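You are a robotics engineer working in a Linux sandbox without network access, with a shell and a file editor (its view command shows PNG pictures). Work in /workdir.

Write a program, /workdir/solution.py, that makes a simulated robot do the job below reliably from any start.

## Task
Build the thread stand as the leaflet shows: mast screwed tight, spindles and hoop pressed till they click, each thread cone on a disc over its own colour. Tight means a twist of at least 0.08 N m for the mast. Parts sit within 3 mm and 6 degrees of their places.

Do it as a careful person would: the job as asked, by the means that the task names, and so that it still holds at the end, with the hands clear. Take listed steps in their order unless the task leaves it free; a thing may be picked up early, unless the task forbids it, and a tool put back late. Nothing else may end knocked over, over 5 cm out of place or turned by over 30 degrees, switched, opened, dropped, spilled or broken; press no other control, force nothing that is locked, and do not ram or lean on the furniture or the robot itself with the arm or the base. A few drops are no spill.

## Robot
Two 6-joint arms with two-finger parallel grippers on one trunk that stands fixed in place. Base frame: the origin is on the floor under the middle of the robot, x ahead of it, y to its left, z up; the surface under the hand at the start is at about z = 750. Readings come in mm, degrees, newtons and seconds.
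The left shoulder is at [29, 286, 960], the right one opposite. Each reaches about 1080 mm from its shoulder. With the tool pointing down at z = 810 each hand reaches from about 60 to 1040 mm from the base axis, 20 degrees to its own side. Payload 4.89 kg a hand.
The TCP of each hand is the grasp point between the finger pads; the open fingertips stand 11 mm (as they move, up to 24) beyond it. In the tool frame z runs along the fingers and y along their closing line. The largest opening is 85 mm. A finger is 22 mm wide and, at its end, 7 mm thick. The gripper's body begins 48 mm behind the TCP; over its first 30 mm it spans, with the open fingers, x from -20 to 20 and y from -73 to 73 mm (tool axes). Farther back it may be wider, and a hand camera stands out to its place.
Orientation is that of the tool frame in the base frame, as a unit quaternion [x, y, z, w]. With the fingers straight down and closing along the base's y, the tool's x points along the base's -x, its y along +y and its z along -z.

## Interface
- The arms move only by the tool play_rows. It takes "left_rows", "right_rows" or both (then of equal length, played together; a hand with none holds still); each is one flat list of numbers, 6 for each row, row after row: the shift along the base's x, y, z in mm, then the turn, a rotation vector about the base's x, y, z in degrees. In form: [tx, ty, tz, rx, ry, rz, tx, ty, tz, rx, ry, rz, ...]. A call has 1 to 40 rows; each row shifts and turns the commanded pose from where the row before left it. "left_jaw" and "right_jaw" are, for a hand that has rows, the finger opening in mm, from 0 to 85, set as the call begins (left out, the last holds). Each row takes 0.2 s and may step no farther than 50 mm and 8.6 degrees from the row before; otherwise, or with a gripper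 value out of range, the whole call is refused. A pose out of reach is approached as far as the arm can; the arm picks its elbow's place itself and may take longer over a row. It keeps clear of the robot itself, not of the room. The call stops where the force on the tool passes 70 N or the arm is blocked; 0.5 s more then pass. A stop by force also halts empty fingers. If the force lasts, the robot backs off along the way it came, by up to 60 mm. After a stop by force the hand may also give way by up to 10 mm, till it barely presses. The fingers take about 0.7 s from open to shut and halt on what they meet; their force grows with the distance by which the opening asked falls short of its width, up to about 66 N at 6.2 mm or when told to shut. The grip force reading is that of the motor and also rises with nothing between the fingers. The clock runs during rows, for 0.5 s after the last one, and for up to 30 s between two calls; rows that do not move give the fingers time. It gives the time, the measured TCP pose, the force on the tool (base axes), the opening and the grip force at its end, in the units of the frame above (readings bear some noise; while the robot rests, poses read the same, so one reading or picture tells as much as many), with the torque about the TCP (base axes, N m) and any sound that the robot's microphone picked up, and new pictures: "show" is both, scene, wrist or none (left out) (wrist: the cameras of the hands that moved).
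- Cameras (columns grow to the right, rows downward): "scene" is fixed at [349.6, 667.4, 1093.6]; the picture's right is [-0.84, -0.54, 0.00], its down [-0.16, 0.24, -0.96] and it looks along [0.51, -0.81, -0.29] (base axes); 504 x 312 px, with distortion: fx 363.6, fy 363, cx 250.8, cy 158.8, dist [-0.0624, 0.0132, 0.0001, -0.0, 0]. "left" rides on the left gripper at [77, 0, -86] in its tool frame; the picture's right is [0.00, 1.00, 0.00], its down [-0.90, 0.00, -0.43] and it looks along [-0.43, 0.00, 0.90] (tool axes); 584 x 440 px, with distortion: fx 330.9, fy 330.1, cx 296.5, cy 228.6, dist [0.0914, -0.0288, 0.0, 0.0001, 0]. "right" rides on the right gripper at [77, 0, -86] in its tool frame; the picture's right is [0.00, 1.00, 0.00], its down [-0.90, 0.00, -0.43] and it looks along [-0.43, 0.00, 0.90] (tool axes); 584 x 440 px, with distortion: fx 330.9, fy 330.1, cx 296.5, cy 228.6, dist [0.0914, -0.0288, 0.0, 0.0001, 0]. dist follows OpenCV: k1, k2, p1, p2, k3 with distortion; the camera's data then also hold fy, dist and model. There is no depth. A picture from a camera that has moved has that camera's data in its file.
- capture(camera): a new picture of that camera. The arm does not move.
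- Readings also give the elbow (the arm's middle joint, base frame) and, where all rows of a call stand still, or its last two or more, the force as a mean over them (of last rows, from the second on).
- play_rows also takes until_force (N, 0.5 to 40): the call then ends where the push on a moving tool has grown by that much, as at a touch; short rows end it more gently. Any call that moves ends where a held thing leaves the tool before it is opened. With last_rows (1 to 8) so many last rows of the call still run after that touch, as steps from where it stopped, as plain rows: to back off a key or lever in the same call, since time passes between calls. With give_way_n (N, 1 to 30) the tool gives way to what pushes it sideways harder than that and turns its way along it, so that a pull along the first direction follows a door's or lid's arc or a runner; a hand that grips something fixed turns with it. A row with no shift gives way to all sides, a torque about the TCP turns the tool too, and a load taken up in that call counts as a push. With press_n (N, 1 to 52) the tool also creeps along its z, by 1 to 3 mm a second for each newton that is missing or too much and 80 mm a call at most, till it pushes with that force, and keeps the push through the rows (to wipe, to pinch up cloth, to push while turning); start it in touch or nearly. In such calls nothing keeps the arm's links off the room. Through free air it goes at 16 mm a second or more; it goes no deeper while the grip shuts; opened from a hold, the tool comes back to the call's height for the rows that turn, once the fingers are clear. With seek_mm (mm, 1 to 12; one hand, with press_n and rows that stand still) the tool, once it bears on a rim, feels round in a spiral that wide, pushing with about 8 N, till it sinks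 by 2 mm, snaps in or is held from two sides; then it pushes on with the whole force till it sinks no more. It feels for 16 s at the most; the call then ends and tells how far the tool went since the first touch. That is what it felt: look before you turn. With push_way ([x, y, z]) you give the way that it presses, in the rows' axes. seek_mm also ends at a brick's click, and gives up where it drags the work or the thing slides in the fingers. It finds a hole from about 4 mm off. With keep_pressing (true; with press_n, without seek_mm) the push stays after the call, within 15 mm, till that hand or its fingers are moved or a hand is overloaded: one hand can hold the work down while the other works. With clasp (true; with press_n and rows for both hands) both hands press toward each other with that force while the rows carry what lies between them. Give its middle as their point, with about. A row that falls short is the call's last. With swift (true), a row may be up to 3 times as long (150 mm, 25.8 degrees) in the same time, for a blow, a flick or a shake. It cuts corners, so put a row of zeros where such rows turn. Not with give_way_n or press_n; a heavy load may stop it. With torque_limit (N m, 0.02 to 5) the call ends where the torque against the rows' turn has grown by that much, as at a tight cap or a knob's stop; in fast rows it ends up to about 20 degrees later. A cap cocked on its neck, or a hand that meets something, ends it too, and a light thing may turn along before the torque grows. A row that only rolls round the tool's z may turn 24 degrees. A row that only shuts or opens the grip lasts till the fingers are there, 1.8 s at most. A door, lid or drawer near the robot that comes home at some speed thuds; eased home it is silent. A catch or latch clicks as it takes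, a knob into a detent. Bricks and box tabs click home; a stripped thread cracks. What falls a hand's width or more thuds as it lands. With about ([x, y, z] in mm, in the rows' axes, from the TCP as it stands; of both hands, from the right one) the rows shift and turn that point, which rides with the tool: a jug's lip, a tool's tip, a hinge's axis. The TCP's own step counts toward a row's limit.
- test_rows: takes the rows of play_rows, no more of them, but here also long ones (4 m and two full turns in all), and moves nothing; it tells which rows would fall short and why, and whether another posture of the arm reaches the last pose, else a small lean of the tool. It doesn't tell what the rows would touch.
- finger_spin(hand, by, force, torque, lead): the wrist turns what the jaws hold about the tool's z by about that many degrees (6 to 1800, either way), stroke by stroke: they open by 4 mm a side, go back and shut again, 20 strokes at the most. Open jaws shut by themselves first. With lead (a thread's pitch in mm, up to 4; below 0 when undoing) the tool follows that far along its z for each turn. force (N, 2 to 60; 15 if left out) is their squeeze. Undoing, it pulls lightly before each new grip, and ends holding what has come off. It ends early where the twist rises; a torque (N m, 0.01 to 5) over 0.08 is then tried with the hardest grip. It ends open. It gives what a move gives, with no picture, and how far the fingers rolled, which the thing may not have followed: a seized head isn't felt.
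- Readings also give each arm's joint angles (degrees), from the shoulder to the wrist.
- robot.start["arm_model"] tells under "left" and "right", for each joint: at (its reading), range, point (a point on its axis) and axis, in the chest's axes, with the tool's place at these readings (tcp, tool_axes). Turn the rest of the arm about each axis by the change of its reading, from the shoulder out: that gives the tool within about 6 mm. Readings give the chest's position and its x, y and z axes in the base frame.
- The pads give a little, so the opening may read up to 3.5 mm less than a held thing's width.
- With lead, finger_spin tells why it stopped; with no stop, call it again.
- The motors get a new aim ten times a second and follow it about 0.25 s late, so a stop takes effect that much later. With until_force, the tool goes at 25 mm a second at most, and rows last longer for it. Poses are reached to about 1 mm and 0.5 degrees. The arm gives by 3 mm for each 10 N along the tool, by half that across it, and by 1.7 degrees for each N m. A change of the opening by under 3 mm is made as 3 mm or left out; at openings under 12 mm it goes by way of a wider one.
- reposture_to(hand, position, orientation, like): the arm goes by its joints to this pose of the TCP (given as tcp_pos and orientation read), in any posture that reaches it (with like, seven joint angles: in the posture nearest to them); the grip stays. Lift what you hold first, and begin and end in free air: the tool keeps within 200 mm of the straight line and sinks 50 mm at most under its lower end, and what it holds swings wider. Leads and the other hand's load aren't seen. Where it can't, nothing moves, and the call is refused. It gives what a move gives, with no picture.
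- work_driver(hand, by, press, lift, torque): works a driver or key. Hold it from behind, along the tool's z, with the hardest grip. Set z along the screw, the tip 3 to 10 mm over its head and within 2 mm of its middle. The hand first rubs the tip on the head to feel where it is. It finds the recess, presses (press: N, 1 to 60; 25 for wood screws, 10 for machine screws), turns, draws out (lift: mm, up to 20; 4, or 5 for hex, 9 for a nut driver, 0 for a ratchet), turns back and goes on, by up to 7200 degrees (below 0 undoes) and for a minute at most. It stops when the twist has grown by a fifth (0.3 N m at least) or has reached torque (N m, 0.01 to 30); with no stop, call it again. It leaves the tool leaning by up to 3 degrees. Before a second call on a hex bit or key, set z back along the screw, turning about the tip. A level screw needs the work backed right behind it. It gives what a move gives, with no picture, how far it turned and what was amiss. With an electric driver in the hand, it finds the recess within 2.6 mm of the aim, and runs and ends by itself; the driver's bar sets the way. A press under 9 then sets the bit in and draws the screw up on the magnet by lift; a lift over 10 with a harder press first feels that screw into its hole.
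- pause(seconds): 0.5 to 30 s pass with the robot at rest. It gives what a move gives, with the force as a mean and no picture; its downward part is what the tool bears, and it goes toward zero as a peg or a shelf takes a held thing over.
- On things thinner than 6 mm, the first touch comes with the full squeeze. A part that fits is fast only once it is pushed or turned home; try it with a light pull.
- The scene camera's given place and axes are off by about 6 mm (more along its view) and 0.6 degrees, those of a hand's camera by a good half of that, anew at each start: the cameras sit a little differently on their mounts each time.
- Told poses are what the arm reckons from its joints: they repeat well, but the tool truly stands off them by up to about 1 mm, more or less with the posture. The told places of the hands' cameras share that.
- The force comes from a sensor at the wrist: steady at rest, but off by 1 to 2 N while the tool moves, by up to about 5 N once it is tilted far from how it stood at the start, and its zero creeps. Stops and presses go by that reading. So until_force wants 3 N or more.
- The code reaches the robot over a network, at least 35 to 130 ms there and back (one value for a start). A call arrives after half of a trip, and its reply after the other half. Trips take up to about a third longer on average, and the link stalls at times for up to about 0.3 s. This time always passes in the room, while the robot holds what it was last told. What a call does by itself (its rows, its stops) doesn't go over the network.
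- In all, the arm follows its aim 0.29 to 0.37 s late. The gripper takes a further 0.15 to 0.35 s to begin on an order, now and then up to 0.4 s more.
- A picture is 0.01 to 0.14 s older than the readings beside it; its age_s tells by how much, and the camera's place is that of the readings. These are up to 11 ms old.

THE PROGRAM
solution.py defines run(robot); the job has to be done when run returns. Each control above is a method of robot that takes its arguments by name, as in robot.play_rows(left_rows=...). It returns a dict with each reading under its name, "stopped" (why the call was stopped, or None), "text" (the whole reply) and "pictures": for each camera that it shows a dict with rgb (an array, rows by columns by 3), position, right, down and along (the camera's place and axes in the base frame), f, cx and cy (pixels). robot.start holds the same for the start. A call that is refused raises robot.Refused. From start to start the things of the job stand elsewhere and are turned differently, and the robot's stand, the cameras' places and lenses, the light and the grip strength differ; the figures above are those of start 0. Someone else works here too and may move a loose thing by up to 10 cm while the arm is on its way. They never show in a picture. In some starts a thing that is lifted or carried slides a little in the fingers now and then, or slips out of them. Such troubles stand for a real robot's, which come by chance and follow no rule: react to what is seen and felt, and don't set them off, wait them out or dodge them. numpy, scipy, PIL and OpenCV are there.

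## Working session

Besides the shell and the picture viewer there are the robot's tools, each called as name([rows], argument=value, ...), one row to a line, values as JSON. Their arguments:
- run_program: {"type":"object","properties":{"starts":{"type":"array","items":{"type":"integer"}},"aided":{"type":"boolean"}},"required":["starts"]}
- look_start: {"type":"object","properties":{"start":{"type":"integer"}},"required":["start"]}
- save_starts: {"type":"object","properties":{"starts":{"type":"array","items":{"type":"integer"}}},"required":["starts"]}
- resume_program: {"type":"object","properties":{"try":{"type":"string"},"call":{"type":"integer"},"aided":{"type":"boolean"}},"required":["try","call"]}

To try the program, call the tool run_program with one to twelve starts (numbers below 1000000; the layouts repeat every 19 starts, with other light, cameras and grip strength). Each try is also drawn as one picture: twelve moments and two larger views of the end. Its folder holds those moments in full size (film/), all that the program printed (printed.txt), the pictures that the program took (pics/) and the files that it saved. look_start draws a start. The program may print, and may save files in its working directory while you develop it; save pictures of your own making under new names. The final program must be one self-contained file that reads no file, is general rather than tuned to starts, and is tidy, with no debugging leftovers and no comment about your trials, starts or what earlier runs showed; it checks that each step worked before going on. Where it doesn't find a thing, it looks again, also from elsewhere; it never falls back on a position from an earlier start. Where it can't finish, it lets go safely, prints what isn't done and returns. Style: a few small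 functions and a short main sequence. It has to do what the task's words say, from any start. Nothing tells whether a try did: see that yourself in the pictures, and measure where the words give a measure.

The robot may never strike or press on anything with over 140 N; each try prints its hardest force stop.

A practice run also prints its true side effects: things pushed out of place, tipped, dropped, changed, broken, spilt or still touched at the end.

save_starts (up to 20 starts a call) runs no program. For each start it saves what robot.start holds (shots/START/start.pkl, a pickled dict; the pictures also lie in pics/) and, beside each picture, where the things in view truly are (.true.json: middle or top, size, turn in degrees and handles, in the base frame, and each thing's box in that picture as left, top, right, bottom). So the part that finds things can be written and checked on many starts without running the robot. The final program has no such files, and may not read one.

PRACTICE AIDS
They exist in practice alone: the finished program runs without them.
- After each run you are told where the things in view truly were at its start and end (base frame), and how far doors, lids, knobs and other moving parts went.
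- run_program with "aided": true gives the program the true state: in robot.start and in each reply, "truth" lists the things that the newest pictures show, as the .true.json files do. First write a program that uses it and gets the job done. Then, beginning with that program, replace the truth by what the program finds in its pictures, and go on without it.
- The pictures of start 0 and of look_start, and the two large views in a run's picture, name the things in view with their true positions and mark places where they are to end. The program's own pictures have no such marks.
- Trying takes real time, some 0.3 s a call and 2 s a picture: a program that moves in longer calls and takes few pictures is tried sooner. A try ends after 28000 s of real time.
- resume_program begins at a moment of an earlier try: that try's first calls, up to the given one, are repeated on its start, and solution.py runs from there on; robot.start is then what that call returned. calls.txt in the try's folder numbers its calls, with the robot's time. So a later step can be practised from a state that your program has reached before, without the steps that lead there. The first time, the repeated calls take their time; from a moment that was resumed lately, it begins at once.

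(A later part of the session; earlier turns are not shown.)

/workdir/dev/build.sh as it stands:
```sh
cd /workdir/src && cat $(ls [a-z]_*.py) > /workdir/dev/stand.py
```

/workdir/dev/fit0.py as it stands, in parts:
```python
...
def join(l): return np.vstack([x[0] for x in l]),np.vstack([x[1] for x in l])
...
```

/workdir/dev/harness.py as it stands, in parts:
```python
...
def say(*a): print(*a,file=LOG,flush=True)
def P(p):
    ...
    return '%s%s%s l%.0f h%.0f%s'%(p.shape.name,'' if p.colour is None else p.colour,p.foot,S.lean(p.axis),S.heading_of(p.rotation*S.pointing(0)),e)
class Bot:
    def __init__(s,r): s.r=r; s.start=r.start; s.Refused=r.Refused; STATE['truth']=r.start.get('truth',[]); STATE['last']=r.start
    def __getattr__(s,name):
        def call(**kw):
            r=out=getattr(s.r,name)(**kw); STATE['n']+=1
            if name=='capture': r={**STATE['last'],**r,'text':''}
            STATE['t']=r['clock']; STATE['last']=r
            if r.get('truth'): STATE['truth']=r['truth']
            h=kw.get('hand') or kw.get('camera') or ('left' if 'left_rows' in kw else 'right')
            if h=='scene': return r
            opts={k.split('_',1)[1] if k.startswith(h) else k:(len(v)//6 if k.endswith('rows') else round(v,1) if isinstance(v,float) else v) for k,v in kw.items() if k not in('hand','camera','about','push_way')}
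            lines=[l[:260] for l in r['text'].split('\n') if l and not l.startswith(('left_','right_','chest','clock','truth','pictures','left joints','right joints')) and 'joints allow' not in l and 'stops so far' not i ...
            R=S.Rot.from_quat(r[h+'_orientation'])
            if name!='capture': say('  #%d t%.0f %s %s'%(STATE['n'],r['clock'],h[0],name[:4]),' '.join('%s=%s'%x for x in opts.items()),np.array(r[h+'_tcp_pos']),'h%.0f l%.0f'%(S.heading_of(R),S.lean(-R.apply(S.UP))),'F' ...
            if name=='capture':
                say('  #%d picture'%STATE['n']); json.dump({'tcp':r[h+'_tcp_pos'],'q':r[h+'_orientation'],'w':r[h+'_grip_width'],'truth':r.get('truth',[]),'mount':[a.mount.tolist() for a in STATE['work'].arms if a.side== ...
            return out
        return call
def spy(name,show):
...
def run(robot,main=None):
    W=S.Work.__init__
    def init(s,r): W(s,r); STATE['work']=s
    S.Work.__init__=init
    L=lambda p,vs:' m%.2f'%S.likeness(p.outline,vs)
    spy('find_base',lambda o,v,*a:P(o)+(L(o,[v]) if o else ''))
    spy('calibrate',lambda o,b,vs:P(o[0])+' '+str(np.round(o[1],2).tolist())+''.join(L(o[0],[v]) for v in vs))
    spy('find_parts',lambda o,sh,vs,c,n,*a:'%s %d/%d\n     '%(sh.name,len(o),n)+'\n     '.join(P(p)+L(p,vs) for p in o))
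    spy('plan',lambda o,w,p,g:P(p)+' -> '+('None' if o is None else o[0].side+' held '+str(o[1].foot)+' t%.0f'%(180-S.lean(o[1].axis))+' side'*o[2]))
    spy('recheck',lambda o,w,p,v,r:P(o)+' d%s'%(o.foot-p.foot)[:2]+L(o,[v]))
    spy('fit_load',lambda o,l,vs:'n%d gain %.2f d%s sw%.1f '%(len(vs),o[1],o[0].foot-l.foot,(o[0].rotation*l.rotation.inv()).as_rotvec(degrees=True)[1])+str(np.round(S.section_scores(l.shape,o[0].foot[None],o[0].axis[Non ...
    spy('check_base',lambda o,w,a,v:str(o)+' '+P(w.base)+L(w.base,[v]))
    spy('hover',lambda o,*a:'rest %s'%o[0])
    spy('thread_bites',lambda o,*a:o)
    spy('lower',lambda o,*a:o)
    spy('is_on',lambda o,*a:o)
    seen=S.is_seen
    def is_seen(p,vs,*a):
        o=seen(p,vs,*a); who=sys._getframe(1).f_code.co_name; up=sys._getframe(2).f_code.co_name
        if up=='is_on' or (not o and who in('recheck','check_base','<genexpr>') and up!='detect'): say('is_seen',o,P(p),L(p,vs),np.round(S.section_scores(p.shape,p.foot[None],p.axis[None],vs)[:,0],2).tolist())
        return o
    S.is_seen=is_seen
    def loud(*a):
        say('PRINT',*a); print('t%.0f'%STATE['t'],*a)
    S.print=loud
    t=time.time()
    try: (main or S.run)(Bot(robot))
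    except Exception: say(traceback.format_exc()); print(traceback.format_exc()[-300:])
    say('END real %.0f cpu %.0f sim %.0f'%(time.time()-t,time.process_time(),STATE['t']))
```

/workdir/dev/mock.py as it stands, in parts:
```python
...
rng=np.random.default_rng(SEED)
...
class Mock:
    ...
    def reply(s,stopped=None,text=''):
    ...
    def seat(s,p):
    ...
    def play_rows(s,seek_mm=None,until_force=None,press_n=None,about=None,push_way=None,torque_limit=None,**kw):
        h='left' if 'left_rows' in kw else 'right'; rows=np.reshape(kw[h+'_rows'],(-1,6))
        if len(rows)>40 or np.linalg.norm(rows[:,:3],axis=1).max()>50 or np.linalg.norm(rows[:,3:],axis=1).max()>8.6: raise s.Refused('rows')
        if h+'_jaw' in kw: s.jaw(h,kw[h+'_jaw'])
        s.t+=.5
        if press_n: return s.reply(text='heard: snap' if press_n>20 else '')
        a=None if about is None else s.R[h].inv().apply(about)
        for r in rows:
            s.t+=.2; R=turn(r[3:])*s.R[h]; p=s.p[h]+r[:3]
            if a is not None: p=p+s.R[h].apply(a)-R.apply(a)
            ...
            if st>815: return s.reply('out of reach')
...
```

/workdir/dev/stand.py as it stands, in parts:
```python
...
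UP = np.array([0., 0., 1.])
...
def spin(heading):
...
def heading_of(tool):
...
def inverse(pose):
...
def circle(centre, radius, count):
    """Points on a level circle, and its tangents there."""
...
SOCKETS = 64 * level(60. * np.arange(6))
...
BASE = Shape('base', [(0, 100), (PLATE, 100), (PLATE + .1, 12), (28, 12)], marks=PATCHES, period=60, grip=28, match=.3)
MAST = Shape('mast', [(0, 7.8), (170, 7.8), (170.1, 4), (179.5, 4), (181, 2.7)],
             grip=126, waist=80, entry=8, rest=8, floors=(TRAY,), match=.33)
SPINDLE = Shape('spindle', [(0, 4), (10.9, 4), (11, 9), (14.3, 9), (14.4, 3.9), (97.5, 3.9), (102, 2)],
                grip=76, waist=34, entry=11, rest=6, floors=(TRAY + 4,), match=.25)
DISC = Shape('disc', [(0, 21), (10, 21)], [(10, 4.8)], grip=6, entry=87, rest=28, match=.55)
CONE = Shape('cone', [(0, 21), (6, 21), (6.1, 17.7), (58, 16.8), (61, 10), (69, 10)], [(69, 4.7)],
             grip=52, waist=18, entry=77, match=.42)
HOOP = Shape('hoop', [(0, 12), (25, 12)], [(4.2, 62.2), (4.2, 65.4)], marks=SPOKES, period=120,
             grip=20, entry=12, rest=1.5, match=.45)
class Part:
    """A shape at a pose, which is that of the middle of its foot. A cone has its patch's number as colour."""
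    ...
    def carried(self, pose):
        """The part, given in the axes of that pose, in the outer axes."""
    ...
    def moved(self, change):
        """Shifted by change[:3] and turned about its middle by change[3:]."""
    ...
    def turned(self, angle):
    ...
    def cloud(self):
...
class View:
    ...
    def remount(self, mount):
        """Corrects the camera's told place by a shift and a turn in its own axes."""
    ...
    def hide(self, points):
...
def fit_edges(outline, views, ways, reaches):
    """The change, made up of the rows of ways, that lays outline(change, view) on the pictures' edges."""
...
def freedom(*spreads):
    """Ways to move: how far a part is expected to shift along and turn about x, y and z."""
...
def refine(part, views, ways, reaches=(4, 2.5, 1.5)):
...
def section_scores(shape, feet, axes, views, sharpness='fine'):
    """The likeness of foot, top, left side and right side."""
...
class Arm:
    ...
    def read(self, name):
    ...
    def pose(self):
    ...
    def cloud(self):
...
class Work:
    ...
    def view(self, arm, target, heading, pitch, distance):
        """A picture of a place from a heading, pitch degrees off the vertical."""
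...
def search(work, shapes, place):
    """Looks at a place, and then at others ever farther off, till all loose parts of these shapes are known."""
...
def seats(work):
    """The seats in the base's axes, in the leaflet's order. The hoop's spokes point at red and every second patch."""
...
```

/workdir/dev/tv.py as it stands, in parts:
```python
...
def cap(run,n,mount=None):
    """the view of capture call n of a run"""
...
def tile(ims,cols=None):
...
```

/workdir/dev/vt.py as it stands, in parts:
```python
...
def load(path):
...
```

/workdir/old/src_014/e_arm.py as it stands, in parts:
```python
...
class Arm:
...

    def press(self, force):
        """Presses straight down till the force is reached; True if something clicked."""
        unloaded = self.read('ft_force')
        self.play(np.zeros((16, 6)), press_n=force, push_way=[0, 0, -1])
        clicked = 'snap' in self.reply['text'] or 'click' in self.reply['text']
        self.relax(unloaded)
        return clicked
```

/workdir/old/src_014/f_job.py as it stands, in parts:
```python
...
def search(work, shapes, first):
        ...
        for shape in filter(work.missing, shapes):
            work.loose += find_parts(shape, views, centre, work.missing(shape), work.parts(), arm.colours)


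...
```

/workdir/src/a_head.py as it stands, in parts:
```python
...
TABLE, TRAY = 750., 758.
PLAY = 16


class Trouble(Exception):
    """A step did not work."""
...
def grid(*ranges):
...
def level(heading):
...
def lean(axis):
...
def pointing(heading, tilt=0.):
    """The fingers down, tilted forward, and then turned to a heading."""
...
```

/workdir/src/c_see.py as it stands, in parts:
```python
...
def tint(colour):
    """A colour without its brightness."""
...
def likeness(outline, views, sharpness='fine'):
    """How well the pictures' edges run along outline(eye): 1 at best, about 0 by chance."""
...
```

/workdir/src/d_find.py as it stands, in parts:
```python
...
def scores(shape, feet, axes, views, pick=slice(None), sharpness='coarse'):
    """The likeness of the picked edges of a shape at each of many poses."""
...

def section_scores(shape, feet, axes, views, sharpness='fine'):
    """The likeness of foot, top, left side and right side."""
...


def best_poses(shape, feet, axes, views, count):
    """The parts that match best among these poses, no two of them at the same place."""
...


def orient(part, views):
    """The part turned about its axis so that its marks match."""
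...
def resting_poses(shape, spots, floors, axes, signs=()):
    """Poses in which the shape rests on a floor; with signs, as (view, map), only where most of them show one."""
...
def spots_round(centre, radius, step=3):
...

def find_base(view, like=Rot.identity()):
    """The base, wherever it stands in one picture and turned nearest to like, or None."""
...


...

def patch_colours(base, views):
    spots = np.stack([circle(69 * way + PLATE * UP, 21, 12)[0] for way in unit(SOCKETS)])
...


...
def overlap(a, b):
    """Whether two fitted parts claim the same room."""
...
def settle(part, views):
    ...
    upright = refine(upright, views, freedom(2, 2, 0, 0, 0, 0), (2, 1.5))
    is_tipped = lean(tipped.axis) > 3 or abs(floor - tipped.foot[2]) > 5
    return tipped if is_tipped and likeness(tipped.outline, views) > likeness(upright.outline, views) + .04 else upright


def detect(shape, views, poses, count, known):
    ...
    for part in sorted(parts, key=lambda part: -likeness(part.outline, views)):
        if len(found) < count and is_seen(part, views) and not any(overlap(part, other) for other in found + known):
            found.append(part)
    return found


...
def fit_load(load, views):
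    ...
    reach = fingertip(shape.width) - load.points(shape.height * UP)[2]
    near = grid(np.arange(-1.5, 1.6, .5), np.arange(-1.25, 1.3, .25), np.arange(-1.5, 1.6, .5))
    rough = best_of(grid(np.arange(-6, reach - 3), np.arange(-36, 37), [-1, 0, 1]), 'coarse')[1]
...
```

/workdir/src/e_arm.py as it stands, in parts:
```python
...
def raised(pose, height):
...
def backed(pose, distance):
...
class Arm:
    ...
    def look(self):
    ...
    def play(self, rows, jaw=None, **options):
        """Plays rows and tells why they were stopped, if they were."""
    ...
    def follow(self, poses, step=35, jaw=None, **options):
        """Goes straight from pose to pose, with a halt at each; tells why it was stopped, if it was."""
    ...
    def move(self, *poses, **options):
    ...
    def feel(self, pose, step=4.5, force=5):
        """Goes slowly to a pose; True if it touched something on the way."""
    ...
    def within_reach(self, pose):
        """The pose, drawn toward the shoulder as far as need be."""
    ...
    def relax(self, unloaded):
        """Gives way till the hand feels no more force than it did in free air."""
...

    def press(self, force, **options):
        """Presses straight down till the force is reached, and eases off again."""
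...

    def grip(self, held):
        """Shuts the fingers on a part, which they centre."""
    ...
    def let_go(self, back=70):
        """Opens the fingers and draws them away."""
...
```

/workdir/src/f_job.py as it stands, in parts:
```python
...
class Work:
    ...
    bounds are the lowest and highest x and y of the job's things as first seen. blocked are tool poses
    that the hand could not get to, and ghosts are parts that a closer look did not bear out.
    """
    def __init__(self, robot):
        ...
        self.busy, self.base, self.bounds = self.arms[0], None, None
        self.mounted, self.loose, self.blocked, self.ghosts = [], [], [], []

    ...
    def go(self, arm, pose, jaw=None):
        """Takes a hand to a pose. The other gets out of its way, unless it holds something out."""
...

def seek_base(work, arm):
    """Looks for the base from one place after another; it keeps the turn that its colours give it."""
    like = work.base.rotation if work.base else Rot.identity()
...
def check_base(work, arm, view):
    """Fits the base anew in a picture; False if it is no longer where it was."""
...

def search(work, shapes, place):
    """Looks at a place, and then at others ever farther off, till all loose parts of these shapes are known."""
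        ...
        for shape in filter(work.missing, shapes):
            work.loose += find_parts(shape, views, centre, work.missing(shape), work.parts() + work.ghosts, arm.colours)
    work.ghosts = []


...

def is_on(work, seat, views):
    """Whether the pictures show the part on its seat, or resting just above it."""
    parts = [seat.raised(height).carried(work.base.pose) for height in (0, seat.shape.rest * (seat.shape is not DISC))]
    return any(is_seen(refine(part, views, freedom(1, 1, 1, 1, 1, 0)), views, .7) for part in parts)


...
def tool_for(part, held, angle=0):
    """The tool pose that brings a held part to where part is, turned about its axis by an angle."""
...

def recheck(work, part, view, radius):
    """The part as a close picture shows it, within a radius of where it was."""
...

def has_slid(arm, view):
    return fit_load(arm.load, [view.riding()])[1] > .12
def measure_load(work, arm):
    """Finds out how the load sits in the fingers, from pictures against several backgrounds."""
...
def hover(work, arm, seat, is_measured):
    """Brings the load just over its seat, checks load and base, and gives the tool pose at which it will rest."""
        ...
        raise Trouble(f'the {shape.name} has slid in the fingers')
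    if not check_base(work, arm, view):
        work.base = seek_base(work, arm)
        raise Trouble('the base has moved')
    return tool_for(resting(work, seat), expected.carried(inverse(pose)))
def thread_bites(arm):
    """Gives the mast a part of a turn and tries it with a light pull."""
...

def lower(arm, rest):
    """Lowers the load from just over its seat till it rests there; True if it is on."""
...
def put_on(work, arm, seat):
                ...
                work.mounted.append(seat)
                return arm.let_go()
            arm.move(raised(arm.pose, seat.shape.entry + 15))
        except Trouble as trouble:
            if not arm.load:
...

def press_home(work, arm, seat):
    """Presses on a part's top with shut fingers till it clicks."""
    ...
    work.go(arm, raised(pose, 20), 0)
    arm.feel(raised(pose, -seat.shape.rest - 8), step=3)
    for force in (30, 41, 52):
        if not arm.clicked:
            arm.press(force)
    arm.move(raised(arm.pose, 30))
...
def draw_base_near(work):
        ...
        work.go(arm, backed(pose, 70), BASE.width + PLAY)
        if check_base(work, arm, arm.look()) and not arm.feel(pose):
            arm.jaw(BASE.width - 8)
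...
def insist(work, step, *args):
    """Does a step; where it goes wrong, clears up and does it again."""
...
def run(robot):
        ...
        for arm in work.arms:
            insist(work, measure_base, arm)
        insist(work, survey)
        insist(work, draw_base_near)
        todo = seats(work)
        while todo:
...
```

```bash
cd /workdir; dev/v 017_start61 '^plan hoop' 0 0 75 175 | grep -v "rows=[0-9]* \[.*w 2[34]\.[0-9] [0-9.]* $" | head -40
```

```text
plan hoop[571.9 -184.8 758.0] l0 h36 -> right held [0.0 0.0 32.1] t0 
 #378 t1131 l rows=24 [500.0 419.2 1079.4] h0 l0 F [-0.1 -0.4 -0.3] w 50.5 0.0 
 #379 t1135 r rows=19 jaw=40.0 [571.6 -185.4 860.1] h-59 l0 F [1.3 -0.6 -0.2] w 40.3 0.1 
#380 recheck hoop[572.0 -186.1 758.0] l0 h36 d[0.0 -1.4] m0.77 
 #381 t1140 r uf=5 rows=20 [572.4 -186.2 790.6] h-59 l0 F [1.0 -0.2 0.3] w 40.3 0.0 
#382 recheck hoop[571.3 -185.2 758.0] l0 h36 d[-0.7 1.0] m0.68 
 #383 t1143 r rows=6 jaw=14.0 [572.4 -186.2 790.6] h-59 l0 F [1.4 -0.2 0.3] w 23.6 41.6 
#385 fit_load n1 gain 0.00 d[-0.3 -0.5 -1.0] sw-0.8 [0.77, 0.58, 0.06, 0.0] hoop[571.5 -185.2 803.4] l1 h36 (0.6s)
#387 fit_load n1 gain 0.00 d[-0.3 -0.5 -1.0] sw-0.8 [0.71, 0.54, 0.0, 0.0] hoop[700.7 58.2 981.7] l1 h52 (0.6s)
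check_base True base[702.8 59.5 749.6] l0 h-8 err[1.8 -0.5 -0.4] m0.56 
hover rest [703.8 58.5 981.7] (0.8s)
 #389 t1155 r uf=5 rows=11 [703.2 58.9 990.3] h-43 l0 F [0.9 -0.3 -0.2] w 23.6 41.7 ["row 7: touch; the commanded pose now lies on the row's line, as far along as the tool got
lower False 
#396 fit_load n3 gain 0.00 d[0.1 0.0 -1.0] sw0.2 [0.75, 0.54, 0.0, 0.0] hoop[571.3 -184.9 869.2] l0 h36 (1.5s)
#398 check_base True base[702.8 59.3 749.5] l0 h-8 err[1.8 -0.7 -0.5] m0.57 
hover rest [703.8 58.4 980.6] 
 #400 t1175 r uf=5 rows=11 [703.3 58.5 989.5] h-43 l0 F [1.0 -0.7 -0.1] w 23.6 41.2 ["row 6: touch; the commanded pose now lies on the row's line, as far along as the tool got
lower False 
#407 fit_load n3 gain 0.00 d[-0.0 -0.5 -0.5] sw0.0 [0.71, 0.54, 0.22, 0.0] hoop[570.6 -185.9 869.4] l1 h35 (1.6s)
#409 check_base True base[702.6 59.5 749.4] l0 h-8 err[1.6 -0.5 -0.6] m0.59 
hover rest [704.0 58.9 980.0] 
 #411 t1195 r uf=5 rows=11 [706.2 59.2 991.4] h-44 l0 F [1.2 0.0 0.4] w 23.6 41.6 ["row 6: touch; the commanded pose now lies on the row's line, as far along as the tool got"]
lower False 
#418 fit_load n3 gain 0.00 d[0.6 0.5 0.5] sw1.5 [0.75, 0.52, 0.0, 0.0] hoop[571.1 -183.8 869.8] l2 h36 (2.0s)
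#420 check_base True base[702.7 59.4 749.4] l0 h-8 err[1.7 -0.6 -0.6] m0.62 
hover rest [703.5 58.6 980.5] 
 #422 t1216 r uf=5 rows=11 [703.9 60.3 991.7] h-44 l2 F [1.3 -0.6 1.3] w 23.6 41.1 ["row 6: touch; the commanded pose now lies on the row's line, as far along as the tool got"
lower False 
#429 fit_load n3 gain 0.00 d[0.0 0.5 0.0] sw0.0 [0.74, 0.57, 0.0, -0.06] hoop[571.8 -184.5 868.6] l1 h36 (2.0s)
#431 check_base True base[702.7 59.4 749.3] l0 h-8 err[1.7 -0.6 -0.7] m0.60 
```

```bash
cd /workdir; cat > dev/e4.py <<'E'
from tv import *
import re,pickle
SH={'mast':MAST,'spindle':SPINDLE,'disc':DISC,'cone':CONE,'hoop':HOOP}
def parse(run):
  L=open('/workdir/runs/%s/log.txt'%run).read().split('\n'); pics=[]; cal={}; C=[]; side=None; cur=None; base=None
  for l in L:
    m=re.search(r'#(\d+) picture',l)
    if m: pics.append(int(m.group(1)))
    m=re.search(r't\d+ ([lr]) ',l)
    if m: side=m.group(1)
    m=re.match(r'calibrate base\[(.*?)\] l0 h(-?\d+)',l)
    if m: cal[side]=(pics[-4:],Part(BASE,np.array(m.group(1).split(),float),spin(float(m.group(2)))))
    if l.startswith('plan'): cur=dict(run=run,re=[],ok=True)
    if l.startswith('PRINT') and cur: cur['ok']=False
    m=re.match(r'recheck ([a-z]+)\d?\[(.*?)\] l(\d+) h(-?\d+)',l)
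    if m and cur: cur['re'].append(pics[-1]); cur.update(name=m.group(1),foot=np.array(m.group(2).split(),float),lean=int(m.group(3)),h=float(m.group(4)),side=side)
    m=re.match(r'check_base True base\[(.*?)\] l0 h(-?\d+)',l)
    if m and cur and cur['ok'] and len(cur['re'])==2 and cur['lean']==0:
        cur.update(hover=pics[-1],lift=pics[-2],base=np.array(m.group(1).split(),float),bh=float(m.group(2))); C.append(cur); cur=None
  return cal,C
def recal(run,ns,b,z):
    V=[cap(run,n,np.zeros(6)) for n in ns]; base=Part(BASE,[*b.foot[:2],750],b.rotation)
    def outline(change, view):
        view.remount(change[6:]); return base.moved(change[:6]).outline(view.eye)
    return fit_edges(outline,V,freedom(10,10,z,0,0,5,8,8,12,1,1,1),(9,6,3,2,1.5))[6:]
def truth(v,name,near):
    T=[t for t in v.truth if name in t['name'].split()[-1]]
    t=min(T,key=lambda t:np.linalg.norm(t['centre']-near)) if T else None
    return t if t and np.linalg.norm(t['centre']-near)<9 else None
if __name__=='__main__':
  rows=[]
  for run in sys.argv[1:]:
    cal,C=parse(run)
    for z in (.5,0):
      M={s:recal(run,*c,z) for s,c in cal.items()}; done=[]
      for c in C:
        sh=SH[c['name']]; v1,v2,v4=(cap(run,n,M[c['side']]) for n in (*c['re'],c['hover'])); p=Part(sh,[*c['foot'][:2],sh.floors[0] if c['foot'][2]>755 else 750],spin(c['h']))
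        fits={'1':refine(p,[v1],freedom(2,2,0,0,0,0)),'2':refine(p,[v2],freedom(2,2,0,0,0,0)),'12':refine(p,[v1,v2],freedom(2,2,0,0,0,0)),'12z':refine(p,[v1,v2],freedom(2,2,2,0,0,0))}
        held={k:(lambda h:h.moved(np.r_[0,-h.middle[1],0,0,0,0]))(f.carried(inverse(v2.pose))).carried(v4.pose) for k,f in fits.items()}
        h=held['2']; t=truth(v4,c['name'],h.middle); b=Part(BASE,[*c['base'][:2],750],spin(c['bh'])); tb=truth(v4,'base',b.foot+[0,0,18])
        v4.hide(h.cloud())
        for q in done: v4.hide(q.carried(b.pose).cloud())
        l=h.carried(inverse(b.pose)); seat=min([np.zeros(3),*SOCKETS],key=lambda s:np.linalg.norm((s-l.foot)[:2])); done.append(Part(sh,seat+{MAST:28,SPINDLE:16,DISC:31,CONE:41,HOOP:198}[sh]*UP))
        b=refine(b,[v4],freedom(3,3,2*z,0,0,1),(6,4,2.5,1.5))
        if tb is None: continue
        H=spin(-heading_of(v4.pose[1])); eb=H.apply(b.foot+[0,0,18]-tb['centre'])
        rows.append(dict(run=run,side=c['side'],z=z,name=c['name'],eb=eb,hd=heading_of(v4.pose[1]),el={k:H.apply(x.middle-t['centre']) if t else np.full(3,np.nan) for k,x in held.items()},d={k:H.apply(x.middle-h.middle) for k,x in held.items()}))
  pickle.dump(rows,open('/workdir/tmp/e4_%s.pkl'%sys.argv[1],'wb'))
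E
(dev/py dev/e4.py 017_start58 017_start59 017_start61 017_start64 & dev/py dev/e4.py 017_start67 017_start70 017_start71 017_start73; wait)
cat > dev/e5.py <<'E'
import pickle,glob,numpy as np,warnings; warnings.simplefilter('ignore')
np.set_printoptions(precision=1,suppress=True,floatmode='fixed',linewidth=200)
R=[r for f in glob.glob('/workdir/tmp/e4_*.pkl') for r in pickle.load(open(f,'rb'))]
for name in('spindle','disc','cone'):
  for z in(.5,0):
    X=[r for r in R if r['name']==name and r['z']==z and np.isfinite(r['el']['2'][0])]
    print(name,z,len(X),'eb',np.mean([r['eb'] for r in X],0),np.std([r['eb'] for r in X],0),end=' ')
    for k in('1','2','12','12z'):
        A=np.array([r['eb']-r['el'][k] for r in X])[:,:2]; print('|',k,A.mean(0),A.std(0),end=' ')
    print()
for z in (.5,0): print('hoop',z,[np.round(r['d']['1'][0],1) for r in R if r['name']=='hoop' and r['z']==z],np.array([r['d']['12z'][[0,2]] for r in R if r['name']=='hoop' and r['z']==z]).tolist().__repr__()[:0],*[r['d']['12z'][[0,2]] for r in R if r['name']=='hoop' and r['z']==z])
E
dev/py dev/e5.py
```

```text
spindle 0.5 20 eb [-0.2  0.1 -0.3] [0.7 1.2 0.6] | 1 [-0.3  0.2] [1.1 1.1] | 2 [-0.3  0.2] [1.1 1.1] | 12 [-0.3  0.2] [1.1 1.1] | 12z [-0.5  0.2] [1.0 1.1] 
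spindle 0 20 eb [-0.2  0.1  0.0] [0.8 1.2 0.0] | 1 [-0.4  0.1] [1.0 1.1] | 2 [-0.4  0.1] [1.1 1.1] | 12 [-0.4  0.1] [1.0 1.1] | 12z [-0.5  0.1] [1.0 1.1] 
disc 0.5 34 eb [-0.1 -0.1  0.3] [0.7 0.7 0.9] | 1 [-0.1 -0.1] [0.9 0.7] | 2 [-0.4 -0.1] [1.1 0.7] | 12 [-0.3 -0.1] [0.9 0.7] | 12z [-0.5 -0.1] [0.8 0.7] 
disc 0 34 eb [-0.0 -0.1  0.0] [0.8 0.7 0.0] | 1 [-0.1 -0.1] [0.8 0.7] | 2 [-0.4 -0.1] [0.9 0.7] | 12 [-0.2 -0.1] [0.8 0.7] | 12z [-0.5 -0.1] [0.7 0.7] 
cone 0.5 33 eb [-0.1 -0.1  0.3] [0.7 0.6 0.7] | 1 [-0.4 -0.1] [0.7 0.6] | 2 [-0.7 -0.1] [0.9 0.6] | 12 [-0.5 -0.1] [0.7 0.6] | 12z [ 0.2 -0.1] [0.6 0.6] 
cone 0 33 eb [-0.1 -0.1  0.0] [0.8 0.7 0.0] | 1 [-0.4 -0.1] [0.7 0.6] | 2 [-0.8 -0.1] [0.9 0.6] | 12 [-0.5 -0.1] [0.7 0.6] | 12z [ 0.1 -0.1] [0.6 0.6] 
hoop 0.5 [np.float64(0.2), np.float64(0.2), np.float64(0.1), np.float64(0.5), np.float64(-0.1)]  [0.2 0.1] [-0.3  1.4] [-0.2  1.0] [-0.0  1.0] [-0.5  1.4]
hoop 0 [np.float64(0.3), np.float64(0.1), np.float64(0.1), np.float64(0.4), np.float64(-0.0)]  [0.1 0.4] [-0.4  1.4] [-0.2  0.8] [-0.0  1.0] [-0.3  1.1]
```

```bash
cd /workdir; cat > dev/e6.py <<'E'
import re,glob,sys,numpy as np
np.set_printoptions(precision=2,suppress=True,floatmode='fixed',linewidth=200)
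out={}
for f in sorted(glob.glob('/workdir/runs/%s*/log.txt'%sys.argv[1])):
    L=open(f).read().split('\n'); name=None; first=False
    for i,l in enumerate(L):
        m=re.match(r'plan ([a-z]+)',l)
        if m: name=m.group(1); first=True
        m=re.match(r'hover rest \[(.*?)\]',l)
        if m and first:
            first=False; g=np.array(m.group(1).split(),float); P=[np.array(re.search(r'rows=\d+ \[(.*?)\]',x).group(1).split(),float)-g for x in L[i+1:i+3]]
            out.setdefault(name,[]).append(np.r_[P[0][:2],P[1][:2]])
for k,v in out.items(): print(k,len(v),np.mean(v,0),np.std(v,0),np.abs(v).max(0))
E
dev/py dev/e6.py 017; dev/v 017_start58 'lower False' 0 6 0 150;  dev/v 017_start73 'lower False' 0 6 0 150; dev/v 017_start59 'lower False' 0 6 0 150
```

```text
mast 8 [-0.02 -0.07  0.06  0.11] [0.38 0.42 0.45 0.65] [0.70 1.00 0.70 1.30]
spindle 41 [ 0.08 -0.18  0.06  0.04] [0.33 0.33 0.38 0.39] [0.80 0.80 1.00 0.90]
disc 41 [-0.00  0.09  0.06 -0.05] [0.37 0.37 0.42 0.39] [1.00 1.10 1.10 0.90]
cone 36 [0.17 0.04 0.42 0.02] [0.37 0.36 0.46 0.38] [0.90 0.90 1.30 0.90]
hoop 6 [ 0.07  0.08 -0.20  0.23] [0.32 0.41 0.51 0.63] [0.60 0.60 1.00 1.10]
#186 fit_load n1 gain 0.02 d[0.4 -1.0 -1.5] sw2.5 [0.6, 0.4, -0.06, 0.0] disc[660.6 66.4 888.3] l2 h-30 err[-3.2 1.3 1.3] 
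check_base True base[716.5 34.3 748.7] l0 h29 err[-1.5 1.3 -1.3] m0.72 
hover rest [659.3 68.0 832.3] 
 #187 t631 l rows=6 [659.2 68.0 899.7] h-32 l8 F [0.0 0.0 0.5] w 42.0 49.4 
 #188 t632 l uf=5 rows=19 [659.3 67.6 892.7] h-32 l8 F [0.3 -0.5 1.9] w 42.0 49.5 ["row 4: touch; the commanded pose now lies on the row's line, as fa
lower False 
#339 fit_load n1 gain 0.01 d[0.7 -0.5 -0.1] sw2.7 [0.17, 0.54, 0.06, 0.0] disc[734.4 69.7 884.6] l3 h-176 err[-0.6 1.5 0.6] 
check_base True base[740.4 4.0 748.4] l0 h34 err[0.4 -1.0 -1.6] m0.73 
hover rest [735.9 73.2 832.1] 
 #340 t1066 l rows=6 [736.0 73.0 899.6] h-87 l17 F [-0.9 0.7 -1.0] w 41.5 40.0 
 #341 t1068 l uf=5 rows=19 [736.0 72.7 892.9] h-87 l17 F [-0.7 0.9 -0.6] w 41.5 39.9 ["row 4: touch; the commanded pose now lies on the row's line, as
lower False 
#250 fit_load n1 gain 0.00 d[0.1 0.5 -0.5] sw0.5 [0.44, 0.41, 0.0, 0.21] disc[706.4 -44.9 889.4] l1 h-120 err[0.4 -0.9 0.4] 
check_base True base[672.3 -100.1 750.7] l0 h-0 err[0.3 -0.1 0.7] m0.66 
hover rest [706.7 -41.4 834.4] 
 #251 t826 l rows=6 [706.6 -41.3 901.4] h-122 l8 F [-0.5 -0.5 0.0] w 42.0 45.2 
 #252 t827 l uf=5 rows=19 [706.7 -41.4 893.0] h-122 l8 F [-0.2 -0.6 0.8] w 42.0 45.6 ["row 4: touch; the commanded pose now lies on the row's line, as
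lower False 
```

```bash
cd /workdir; python3 - <<'E'
import json,glob,os
last=None
for f in sorted(glob.glob('runs/017_start73/c[0-9]*.json')):
    T=[t['centre'] for t in json.load(open(f))['truth'] if t['name'].startswith('blue')]
    if T and T[0]!=last: print(os.path.basename(f),T[0]); last=T[0]
E
dev/v 017_start73 'PRINT.*disc slipped' 0 7 0 150; grep -h "^fit_load" runs/017*/log.txt | grep "spindle\|mast" | sed 's/.*\[\([-0-9.]*\), \([-0-9.]*\), \([-0-9.]*\), \([-0-9.]*\)\] \([a-z]*\).*/\3 \4 \5/' | awk '{m=$1<$2?$1:$2; print m,$3}' | sort -n | head -12 | tr '\n' ';'
```

```text
c003.json [856.0, 239.0, 792.0]
c318.json [863.0, 238.0, 792.0]
c401.json [869.0, 235.0, 792.0]
c415.json [882.0, 238.0, 792.0]
c478.json [890.0, 241.0, 792.0]
#310 recheck disc[700.5 317.9 755.3] l6 h0 err[0.1 0.3 -2.7] d[-0.1 1.6] m0.85 
 #311 t997 l uf=5 rows=20 [698.9 311.8 781.9] h92 l21 F [-0.5 0.6 -0.6] w 57.6 0.0 
#312 recheck disc[701.3 317.8 755.3] l6 h0 err[0.9 0.2 -2.7] d[0.8 -0.1] m0.65 
 #313 t1000 l rows=6 jaw=32.0 [698.8 311.2 783.3] h92 l21 F [-0.9 0.9 3.4] w 42.0 43.9 
 #314 t1001 l rows=5 [699.0 311.4 826.0] h92 l21 F [-0.1 0.3 -0.7] w 31.7 0.0 ['row 5: the held thing left the tool']
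PRINT Trying again: the disc slipped out of the fingers.
0.02 spindle;0.05 spindle;0.09 spindle;0.09 spindle;0.09 spindle;0.1 spindle;0.1 spindle;0.1 spindle;0.11 spindle;0.11 spindle;0.11 spindle;0.12 spindle;
```

```bash
cd /workdir; cp -r src old/src_017; python3 - <<'E'
def sub(f,a,b):
    s=open(f).read(); assert s.count(a)==1,(f,a,s.count(a)); open(f,'w').write(s.replace(a,b))
def cut(f,a,b,new):
    s=open(f).read(); i=s.index(a); j=s.index(b,i); open(f,'w').write(s[:i]+new+s[j:])
sub('src/a_head.py','PLAY = 16\n','PLAY = 16\nFAINT = .2\n')
cut('src/c_see.py','def is_seen','\n\n','''def is_seen(part, views, match=FAINT):
    return likeness(part.outline, views) > match''')
f='src/d_find.py'
cut(f,'def section_scores','def best_poses','''def has_sides(part, views):
    """Whether both sides of a rod show, and not just one edge of something else."""
    sides = [scores(part.shape, part.foot[None], part.axis[None], views, side, 'fine') for side in part.shape.sections[2:]]
    return part.shape not in (MAST, SPINDLE) or np.min(sides) > .12


''')
cut(f,'def find_base','def patch_colours','''def find_base(view, like):
    """What looks most like the base in a picture, turned nearest to like."""
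    poses = resting_poses(BASE, spots_round(np.array([750, 0]), 340, 4), [TABLE], UP[None])
    bases = [orient(Part(BASE, plate.foot, like), [view]) for plate in best_poses(BASE, *poses, [view], 4)]
    bases = [refine(base, [view], freedom(5, 5, 3, 0, 0, 3), (6, 3, 2)) for base in bases]
    return max(bases, key=lambda base: likeness(base.outline, [view]))


def calibrate(base, mount, views, doubt):
    """The base and the camera's true place on its mount, fitted together to views from all round."""
    def outline(change, view):
        view.remount(mount + change[6:])
        return base.moved(change[:6]).outline(view.eye)

    base = Part(BASE, [*base.foot[:2], TABLE], base.rotation)
    change = fit_edges(outline, views, doubt * freedom(10, 10, 0, 0, 0, 5, 8, 8, 12, 1, 1, 1), (9, 6, 3, 2, 1.5))
    for view in views:
        view.remount(mount + change[6:])
    return base.moved(change[:6]), mount + change[6:]


''')
sub(f,"    is_tipped = lean(tipped.axis) > 3 or abs(floor - tipped.foot[2]) > 5\n","    is_tipped = max(np.radians(lean(tipped.axis)) * max(2 * shape.radius, shape.height), abs(floor - tipped.foot[2])) > 6\n")
sub(f,"        if len(found) < count and is_seen(part, views) and not any(overlap(part, other) for other in found + known):\n            found.append(part)\n    return found\n",
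"        if is_seen(part, views, shape.match) and has_sides(part, views) and not any(overlap(part, other) for other in found + known):\n            found.append(part)\n    return found[:count]\n")
sub(f,"near = grid(np.arange(-1.5, 1.6, .5), np.arange(-1.25","near = grid(np.arange(-2.5, 2.6, .5), np.arange(-1.25")
f='src/e_arm.py'
cut(f,'    def press(self','    def grip','''    def press(self, force):
        """Presses straight down till the force is reached, and eases off again."""
        unloaded = self.read('ft_force')
        self.play(np.zeros((16, 6)), press_n=force, push_way=[0, 0, -1])
        self.relax(unloaded)

''')
f='src/f_job.py'
cut(f,'def seek_base','def search','''def check_base(work, arm, view, base):
    """Fits the base anew in a picture, near where it is thought to be; False if it is not there."""
    for part in [part.carried(base.pose) for part in work.mounted] + ([arm.held] if arm.load else []):
        view.hide(part.cloud())
    base = refine(Part(BASE, [*base.foot[:2], TABLE], base.rotation), [view], freedom(3, 3, 0, 0, 0, 1), (6, 4, 2.5, 1.5))
    if is_seen(base, [view], BASE.match):
        work.base = base
    return work.base is base


def seek_base(work, arm):
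    """Looks for the base from one place after another; it keeps the turn that its colours give it."""
    last = work.base or Part(BASE, [780, 0, TABLE])
    for shift, heading in (((0, 0), 0), ((0, 120), 30), ((0, -120), -30), ((130, 0), 0), ((-130, 0), 0)):
        view = work.view(arm, last.foot + [*shift, 0], heading, 28, 440)
        if check_base(work, arm, view, find_base(view, last.rotation)):
            if arm.colours is not None:
                work.base = max((work.base.turned(angle) for angle in range(0, 360, 60)),
                                key=lambda base: (tint(patch_colours(base, [view])) * tint(arm.colours)).sum())
            return
    raise Trouble('the base is nowhere to be seen')


def measure_base(work, arm, is_near):
    """Calibrates the arm's camera on the base: from all round or, when it is near, by rolling the hand above it."""
    seek_base(work, arm)
    if is_near:
        poses = [(work.base.foot + height * UP, pointing(way * heading)) for height, way in ((260, 1), (150, -1)) for heading in (-120, 0, 120)]
        views = [work.go(arm, arm.within_reach(pose)) or arm.look() for pose in poses]
    else:
        views = [work.view(arm, work.base.foot + 10 * level(heading), heading, pitch, distance)
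                 for heading, pitch, distance in ((-90, 25.5, 350), (-20, 45, 400), (20, 10, 330), (90, 25.5, 350))]
    base, mount = calibrate(work.base, arm.mount, views, .1 if is_near else 1)
    if not all(is_seen(base, [view], BASE.match) for view in views):
        raise Trouble('the base cannot be measured')
    work.base, arm.mount, arm.colours = base, mount, patch_colours(base, views)


''')
cut(f,'def is_on','\n\n\n','''def is_on(work, seat, views):
    """Whether the pictures show the part on its seat, or resting just above it."""
    parts = [seat.raised(height).carried(work.base.pose) for height in (0, seat.shape.rest * (seat.shape is not DISC))]
    parts = [refine(part, views, freedom(1, 1, 1, 1, 1, 0)) for part in parts]
    return any(is_seen(part, views) and has_sides(part, views) for part in parts)''')
cut(f,'def recheck','def has_slid','''def recheck(part, view, radius):
    """The part as a close picture shows it, within a radius of where it was."""
    feet = part.foot + np.pad(spots_round(np.zeros(2), radius, 1), ((0, 0), (0, 1)))
    score = scores(part.shape, feet, np.tile(part.axis, (len(feet), 1)), [view]) - .01 * np.linalg.norm(feet - part.foot, axis=1)
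    seen = refine(Part(part.shape, feet[np.argmax(score)], part.rotation, part.colour), [view], freedom(2, 2, 0, 0, 0, 0), (2.5, 1.5))
    if not is_seen(seen, [view]):
        raise Trouble(f'the {part.shape.name} is not where it was')
    return seen


def take(work, arm, part, held):
    """Grips a loose part as planned and lifts it."""
    work.go(arm, backed(tool_for(part, held), 70), part.shape.width + PLAY)
    work.loose.remove(part)
    part = recheck(part, arm.look(), 9)
    pose = tool_for(part, held)
    arm.follow([backed(pose, 62), pose], 4.5, until_force=5)
    if np.linalg.norm(arm.pose[0] - pose[0]) > (9 if lean(part.axis) > 70 else 3):
        work.blocked.append(pose)
        raise Trouble(f'the hand met something on its way to the {part.shape.name}')
    arm.grip(recheck(part, arm.look(), 3).carried(inverse(arm.pose)))
    arm.move(raised(arm.pose, 44), step=20)


''')
sub(f,'''    if not check_base(work, arm, view):
        work.base = seek_base(work, arm)
''','''    if not check_base(work, arm, view, work.base):
        seek_base(work, arm)
''')
cut(f,'def lower','def press_home','''def is_caught(arm):
    """Whether the load's foot is held from both sides, as in a hole."""
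    side, forces = arm.pose[1].apply([0, 1, 0]), []
    for shift in (3 * side + UP, -6 * side, 3 * side - UP):
        arm.play([np.r_[shift, 0, 0, 0], *np.zeros((2, 6))])
        forces.append(arm.read('ft_force') @ side)
    return forces[1] - forces[0] > 4


def lower(arm, rest):
    """Lowers the load from just over its seat till it rests there; True if it is on."""
    shape, unloaded = arm.load.shape, arm.read('ft_force')
    above = shape.entry - shape.rest
    arm.move(raised(rest, above + 7), raised(rest, above + 6))
    for _ in range(3):
        touched = arm.feel(raised(rest, -6), step=3 if above < 20 else 4.5)
        height = arm.pose[0][2] - rest[0][2]
        arm.relax(unloaded)
        if not 12 < height < above - 10:
            break
        rest = np.r_[arm.pose[0][:2], rest[0][2]], rest[1]
    if shape is MAST:
        return touched and height < 6 and thread_bites(arm)
    if shape is SPINDLE:
        if touched:
            arm.press(.45 * float(arm.read('finger_force')))
        return arm.clicked or touched and is_caught(arm)
    return height < (5 if shape is HOOP else 12) and (touched or shape is DISC)


def put_on(work, arm, seat):
    """Sets the load on its seat and lets go. Where that fails it tries a little to each side, then measures the load."""
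    for attempt, (radius, count) in enumerate([(1.5, 4), (1.5, 4), (3, 8), (2, 6)]):
        try:
            if attempt:
                measure_load(work, arm)
            rest = hover(work, arm, seat, attempt > 0)
            unloaded, arm.clicked = arm.read('ft_force'), False
            if any(lower(arm, (rest[0] + shift, rest[1])) for shift in [0, *circle(0, radius, count)[0]]):
                arm.relax(unloaded)
                work.mounted.append(seat)
                return arm.let_go()
            arm.move(raised(rest, seat.shape.entry - seat.shape.rest + 20))
        except Trouble as trouble:
            if not arm.load:
                raise
            print(f'Trying again: {trouble}.')
    raise Trouble(f'the {seat.shape.name} does not go on')


''')
cut(f,"    arm.feel(raised(pose, -seat.shape.rest - 8), step=3)\n","    if not arm.clicked:\n        raise",'''    for force in (30, 41, 52, 52):
        if not arm.clicked and arm.feel(raised(pose, -seat.shape.rest - 8), step=3):
            arm.press(force)
        arm.move(raised(pose, 3))
    arm.move(raised(pose, 30))
''')
sub(f,"if check_base(work, arm, arm.look()) and","if check_base(work, arm, arm.look(), base) and")
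sub(f,"        arm.let_go()\n        work.base = seek_base(work, arm)\n","        arm.let_go()\n        seek_base(work, arm)\n")
sub(f,"    work.base = seek_base(work, arm)\n    work.mounted","    seek_base(work, arm)\n    work.mounted")
sub(f,"""            insist(work, measure_base, arm)
        insist(work, survey)
        insist(work, draw_base_near)
""","""            insist(work, measure_base, arm, False)
        insist(work, survey)
        insist(work, draw_base_near)
        for arm in work.arms[::-1]:
            insist(work, measure_base, arm, True)
""")
sub(f,", work.parts() + work.ghosts, arm.colours)\n    work.ghosts = []\n",", work.parts(), arm.colours)\n")
sub(f,"self.mounted, self.loose, self.blocked, self.ghosts = [], [], [], []","self.mounted, self.loose, self.blocked = [], [], []")
sub(f,"that the hand could not get to, and ghosts are parts that a closer look did not bear out.","that the hand could not get to.")
E
grep -n "section_scores\|is_seen" src/*.py dev/harness.py | cut -c1-140
```

```text
src/c_see.py:127:def is_seen(part, views, match=FAINT):
src/d_find.py:119:        if is_seen(part, views, shape.match) and has_sides(part, views) and not any(overlap(part, other) for other in foun
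src/f_job.py:67:    if is_seen(base, [view], BASE.match):
src/f_job.py:95:    if not all(is_seen(base, [view], BASE.match) for view in views):
src/f_job.py:123:    return any(is_seen(part, views) and has_sides(part, views) for part in parts)
src/f_job.py:215:    if not is_seen(seen, [view]):
dev/harness.py:52:    spy('fit_load',lambda o,l,vs:'n%d gain %.2f d%s sw%.1f '%(len(vs),o[1],o[0].foot-l.foot,(o[0].rotation*l.rotation.inv(
dev/harness.py:58:    seen=S.is_seen
dev/harness.py:59:    def is_seen(p,vs,*a):
dev/harness.py:61:        if up=='is_on' or (not o and who in('recheck','check_base','<genexpr>') and up!='detect'): say('is_seen',o,P(p),L(
dev/harness.py:63:    S.is_seen=is_seen
```

```bash
cd /workdir; python3 - <<'E'
def sub(f,a,b,n=1):
    s=open(f).read(); assert s.count(a)==n,(f,a,s.count(a)); open(f,'w').write(s.replace(a,b))
f='dev/harness.py'
sub(f,"class Bot:\n    def __init__(s,r): s.r=r;","""def sections(p,vs): return [round(float(S.scores(p.shape,p.foot[None],p.axis[None],vs,k,'fine')[0]),2) for k in p.shape.sections]
CONF=json.load(open('/workdir/dev/conf.json'))
class Bot:
    def play_rows(s,**kw):
        \"\"\"dev only: lets the load fall on purpose in the middle of a carry\"\"\"
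        h='left' if 'left_rows' in kw else 'right'; arm=[a for a in STATE['work'].arms if a.side==h][0]; rows=kw[h+'_rows']; play=s.__getattr__('play_rows')
        if arm.load and sys._getframe(4).f_code.co_name=='travel' and sys._getframe(6).f_code.co_name=='hover' and len(rows)>36:
            name=arm.load.shape.name; s.count[name]=s.count.get(name,0)+1
            if s.count[name] in s.drops.get(name,()):
                k=int(s.rng.integers(1,len(rows)//6-1)); say('INJECT',name,k,len(rows)//6)
                play(**{h+'_rows':rows[:6*k]}); play(**{h+'_rows':rows[6*k:6*k+6]+[0.]*12,h+'_jaw':arm.load.shape.width+10})
                r=play(**{h+'_rows':[0.]*30,h+'_jaw':max(arm.load.shape.width-10,0)}); return {**r,'stopped':'the held thing left the tool'}
        return play(**kw)
    def __init__(s,r):
        s.rng=np.random.default_rng(int(sum(r.start['right_tcp_pos'])*10+sum(r.start['chest position'])*100)+CONF.get('seed',0)); s.count={}
        s.drops={k:[int(x) for x in s.rng.choice(np.arange(1,v[1]+1),v[0],replace=False)] for k,v in CONF.get('drop',{}).items()}; s.r=r;""")
sub(f,"str(np.round(S.section_scores(l.shape,o[0].foot[None],o[0].axis[None],vs)[:,0],2).tolist())","str(sections(o[0],vs))")
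sub(f,"np.round(S.section_scores(p.shape,p.foot[None],p.axis[None],vs)[:,0],2).tolist())","sections(p,vs))")
sub(f,"spy('find_base',lambda o,v,*a:P(o)+(L(o,[v]) if o else ''))\n    ","")
sub(f,"lambda o,b,vs:P(o[0])","lambda o,b,m,vs,d:P(o[0])")
sub(f,"lambda o,w,p,v,r:P(o)","lambda o,p,v,r:P(o)")
sub(f,"lambda o,w,a,v:str(o)","lambda o,w,a,v,b:str(o)")
sub(f,"join(P(p)+L(p,vs) for p in o))","join(P(p)+L(p,vs)+(str(sections(p,vs)) if sh.height>100 else '') for p in o))")
sub(f,"    spy('lower'","    spy('is_caught',lambda o,*a:o)\n    seats=S.seats; S.seats=lambda w:[x for x in seats(w) if x.shape.name in CONF.get('shapes',[x.shape.name])]\n    spy('lower'")
E
echo '{}' > dev/conf.json; sh dev/build.sh; (dev/py dev/mock.py 10 2>&1 | tail -8 & dev/py dev/mock.py 7 3 2>&1 | tail; wait); grep "^calibrate" tmp/m10_-1_0/log.txt; cat dev/t3.py
```

```text
t767 Trying again: the hoop does not click.
t800 Trying again: the hoop does not click.
t832 Trying again: the hoop does not click.
t865 Trying again: the hoop does not click.
t898 Trying again: the hoop does not click.
t930 Trying again: the hoop does not click.
t930 Stopped: it went wrong too often. Not mounted: hoop.
layout 10 -1 0 parts 20 mounted 20 OK sim 938 tight 9
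t796 Trying again: the hoop does not click.
t834 Trying again: the hoop does not click.
t867 Trying again: the hoop does not click.
t900 Trying again: the hoop does not click.
t932 Trying again: the hoop does not click.
t965 Trying again: the hoop does not click.
t997 Trying again: the hoop does not click.
t1030 Trying again: the hoop does not click.
t1030 Stopped: it went wrong too often. Not mounted: hoop.
layout 7 3 0 parts 20 mounted 20 OK sim 1038 tight 18
calibrate base[877.9  10.0 750.0] l0 h28 [-0.82, 2.2, -3.66, -0.03, 0.02, 0.02] m0.98 m0.97 m0.97 m0.97 (0.6s)
calibrate base[877.9  10.0 750.0] l0 h28 [-0.98, 2.3, -3.57, -0.05, 0.01, -0.03] m0.97 m0.97 m0.93 m0.98 (0.6s)
calibrate base[734.8   9.9 750.0] l0 h28 [-0.96, 2.01, -3.82, -0.01, 0.01, -0.03] m0.98 m0.98 m0.98 m0.98 m0.98 m0.98 (0.7s)
calibrate base[734.8   9.9 750.0] l0 h28 [-1.0, 2.01, -3.82, -0.01, -0.0, 0.01] m0.98 m0.98 m0.98 m0.98 m0.98 m0.98 (0.8s)
from tv import *
import re
def surveys(pat):
    for f in sorted(glob.glob('/workdir/runs/%s/log.txt'%pat)):
        run=f.split('/')[-2]; N=[]; done=set()
        for l in open(f):
            m=re.search(r'#(\d+) picture',l)
            if m: N.append(int(m.group(1)))
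            m=re.match(r'calibrate base\[(.*?)\] l0 h(-?\d+)',l)
            if m: base=Part(BASE,np.array(m.group(1).split(),float),spin(float(m.group(2)))); cal=N[-4:]
            m=re.match(r'find_parts (disc|mast)',l)
            if m and m.group(1) not in done: done.add(m.group(1)); yield run,m.group(1),N[-3:],base,cal
def err(p,V):
    T=[t for v in V for t in v.truth if p.shape.name in t['name'].split()[-1]]
    if not T: return np.zeros(3),0
    t=min(T,key=lambda t:np.linalg.norm(t['centre']-p.middle)); return p.middle-t['centre'],t['tilt']
if __name__=='__main__':
  for run,kind,N,base,cal in list(surveys('01[034]*'))[int(sys.argv[1])::2]:
    V=[cap(run,n) for n in N]; col=patch_colours(base,[cap(run,n,V[0].picture is None or None) for n in cal]); known=[]; t=time.time(); out=''
    for sh,n in ((DISC,6),(CONE,6)) if kind=='disc' else ((MAST,1),(SPINDLE,6),(HOOP,1)):
        if sh.name not in sys.argv[2:]: continue
        F=find_parts(sh,V,base.foot+[-60,235 if kind=='disc' else -225,0],n,known,col); known+=F
        out+=' %s %d m%.2f'%(sh.name,len(F),min([likeness(p.outline,V) for p in F]+[1]))
        for p in F:
            e,tl=err(p,V)
            if (np.linalg.norm(e)>2.5 and not 45<np.linalg.norm(e)<65) or lean(p.axis)>1 or tl>2: out+=' [e%s l%.0f true%d m%.2f]'%(e.round(1),lean(p.axis),tl,likeness(p.outline,V))
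    if out: print(run[4:],int(run[9:])%19,out,'%.0fs'%(time.time()-t))
```

```bash
cd /workdir; python3 - <<'E'
f='dev/mock.py'; s=open(f).read()
s=s.replace("        a=None if about is None","        if until_force and s.w[h]==0 and not s.held[h]: return s.reply('touch')\n        a=None if about is None"); open(f,'w').write(s)
E
dev/py dev/mock.py 2 9 2>&1 | tail -5
```

```text
t704 Trying again: the disc is not where it was.
t756 Trying again: the disc is not where it was.
t808 Trying again: the disc is not where it was.
t861 Trying again: the disc is not where it was.
layout 2 9 0 parts 20 mounted 19 FAIL sim 1213 tight 33
```

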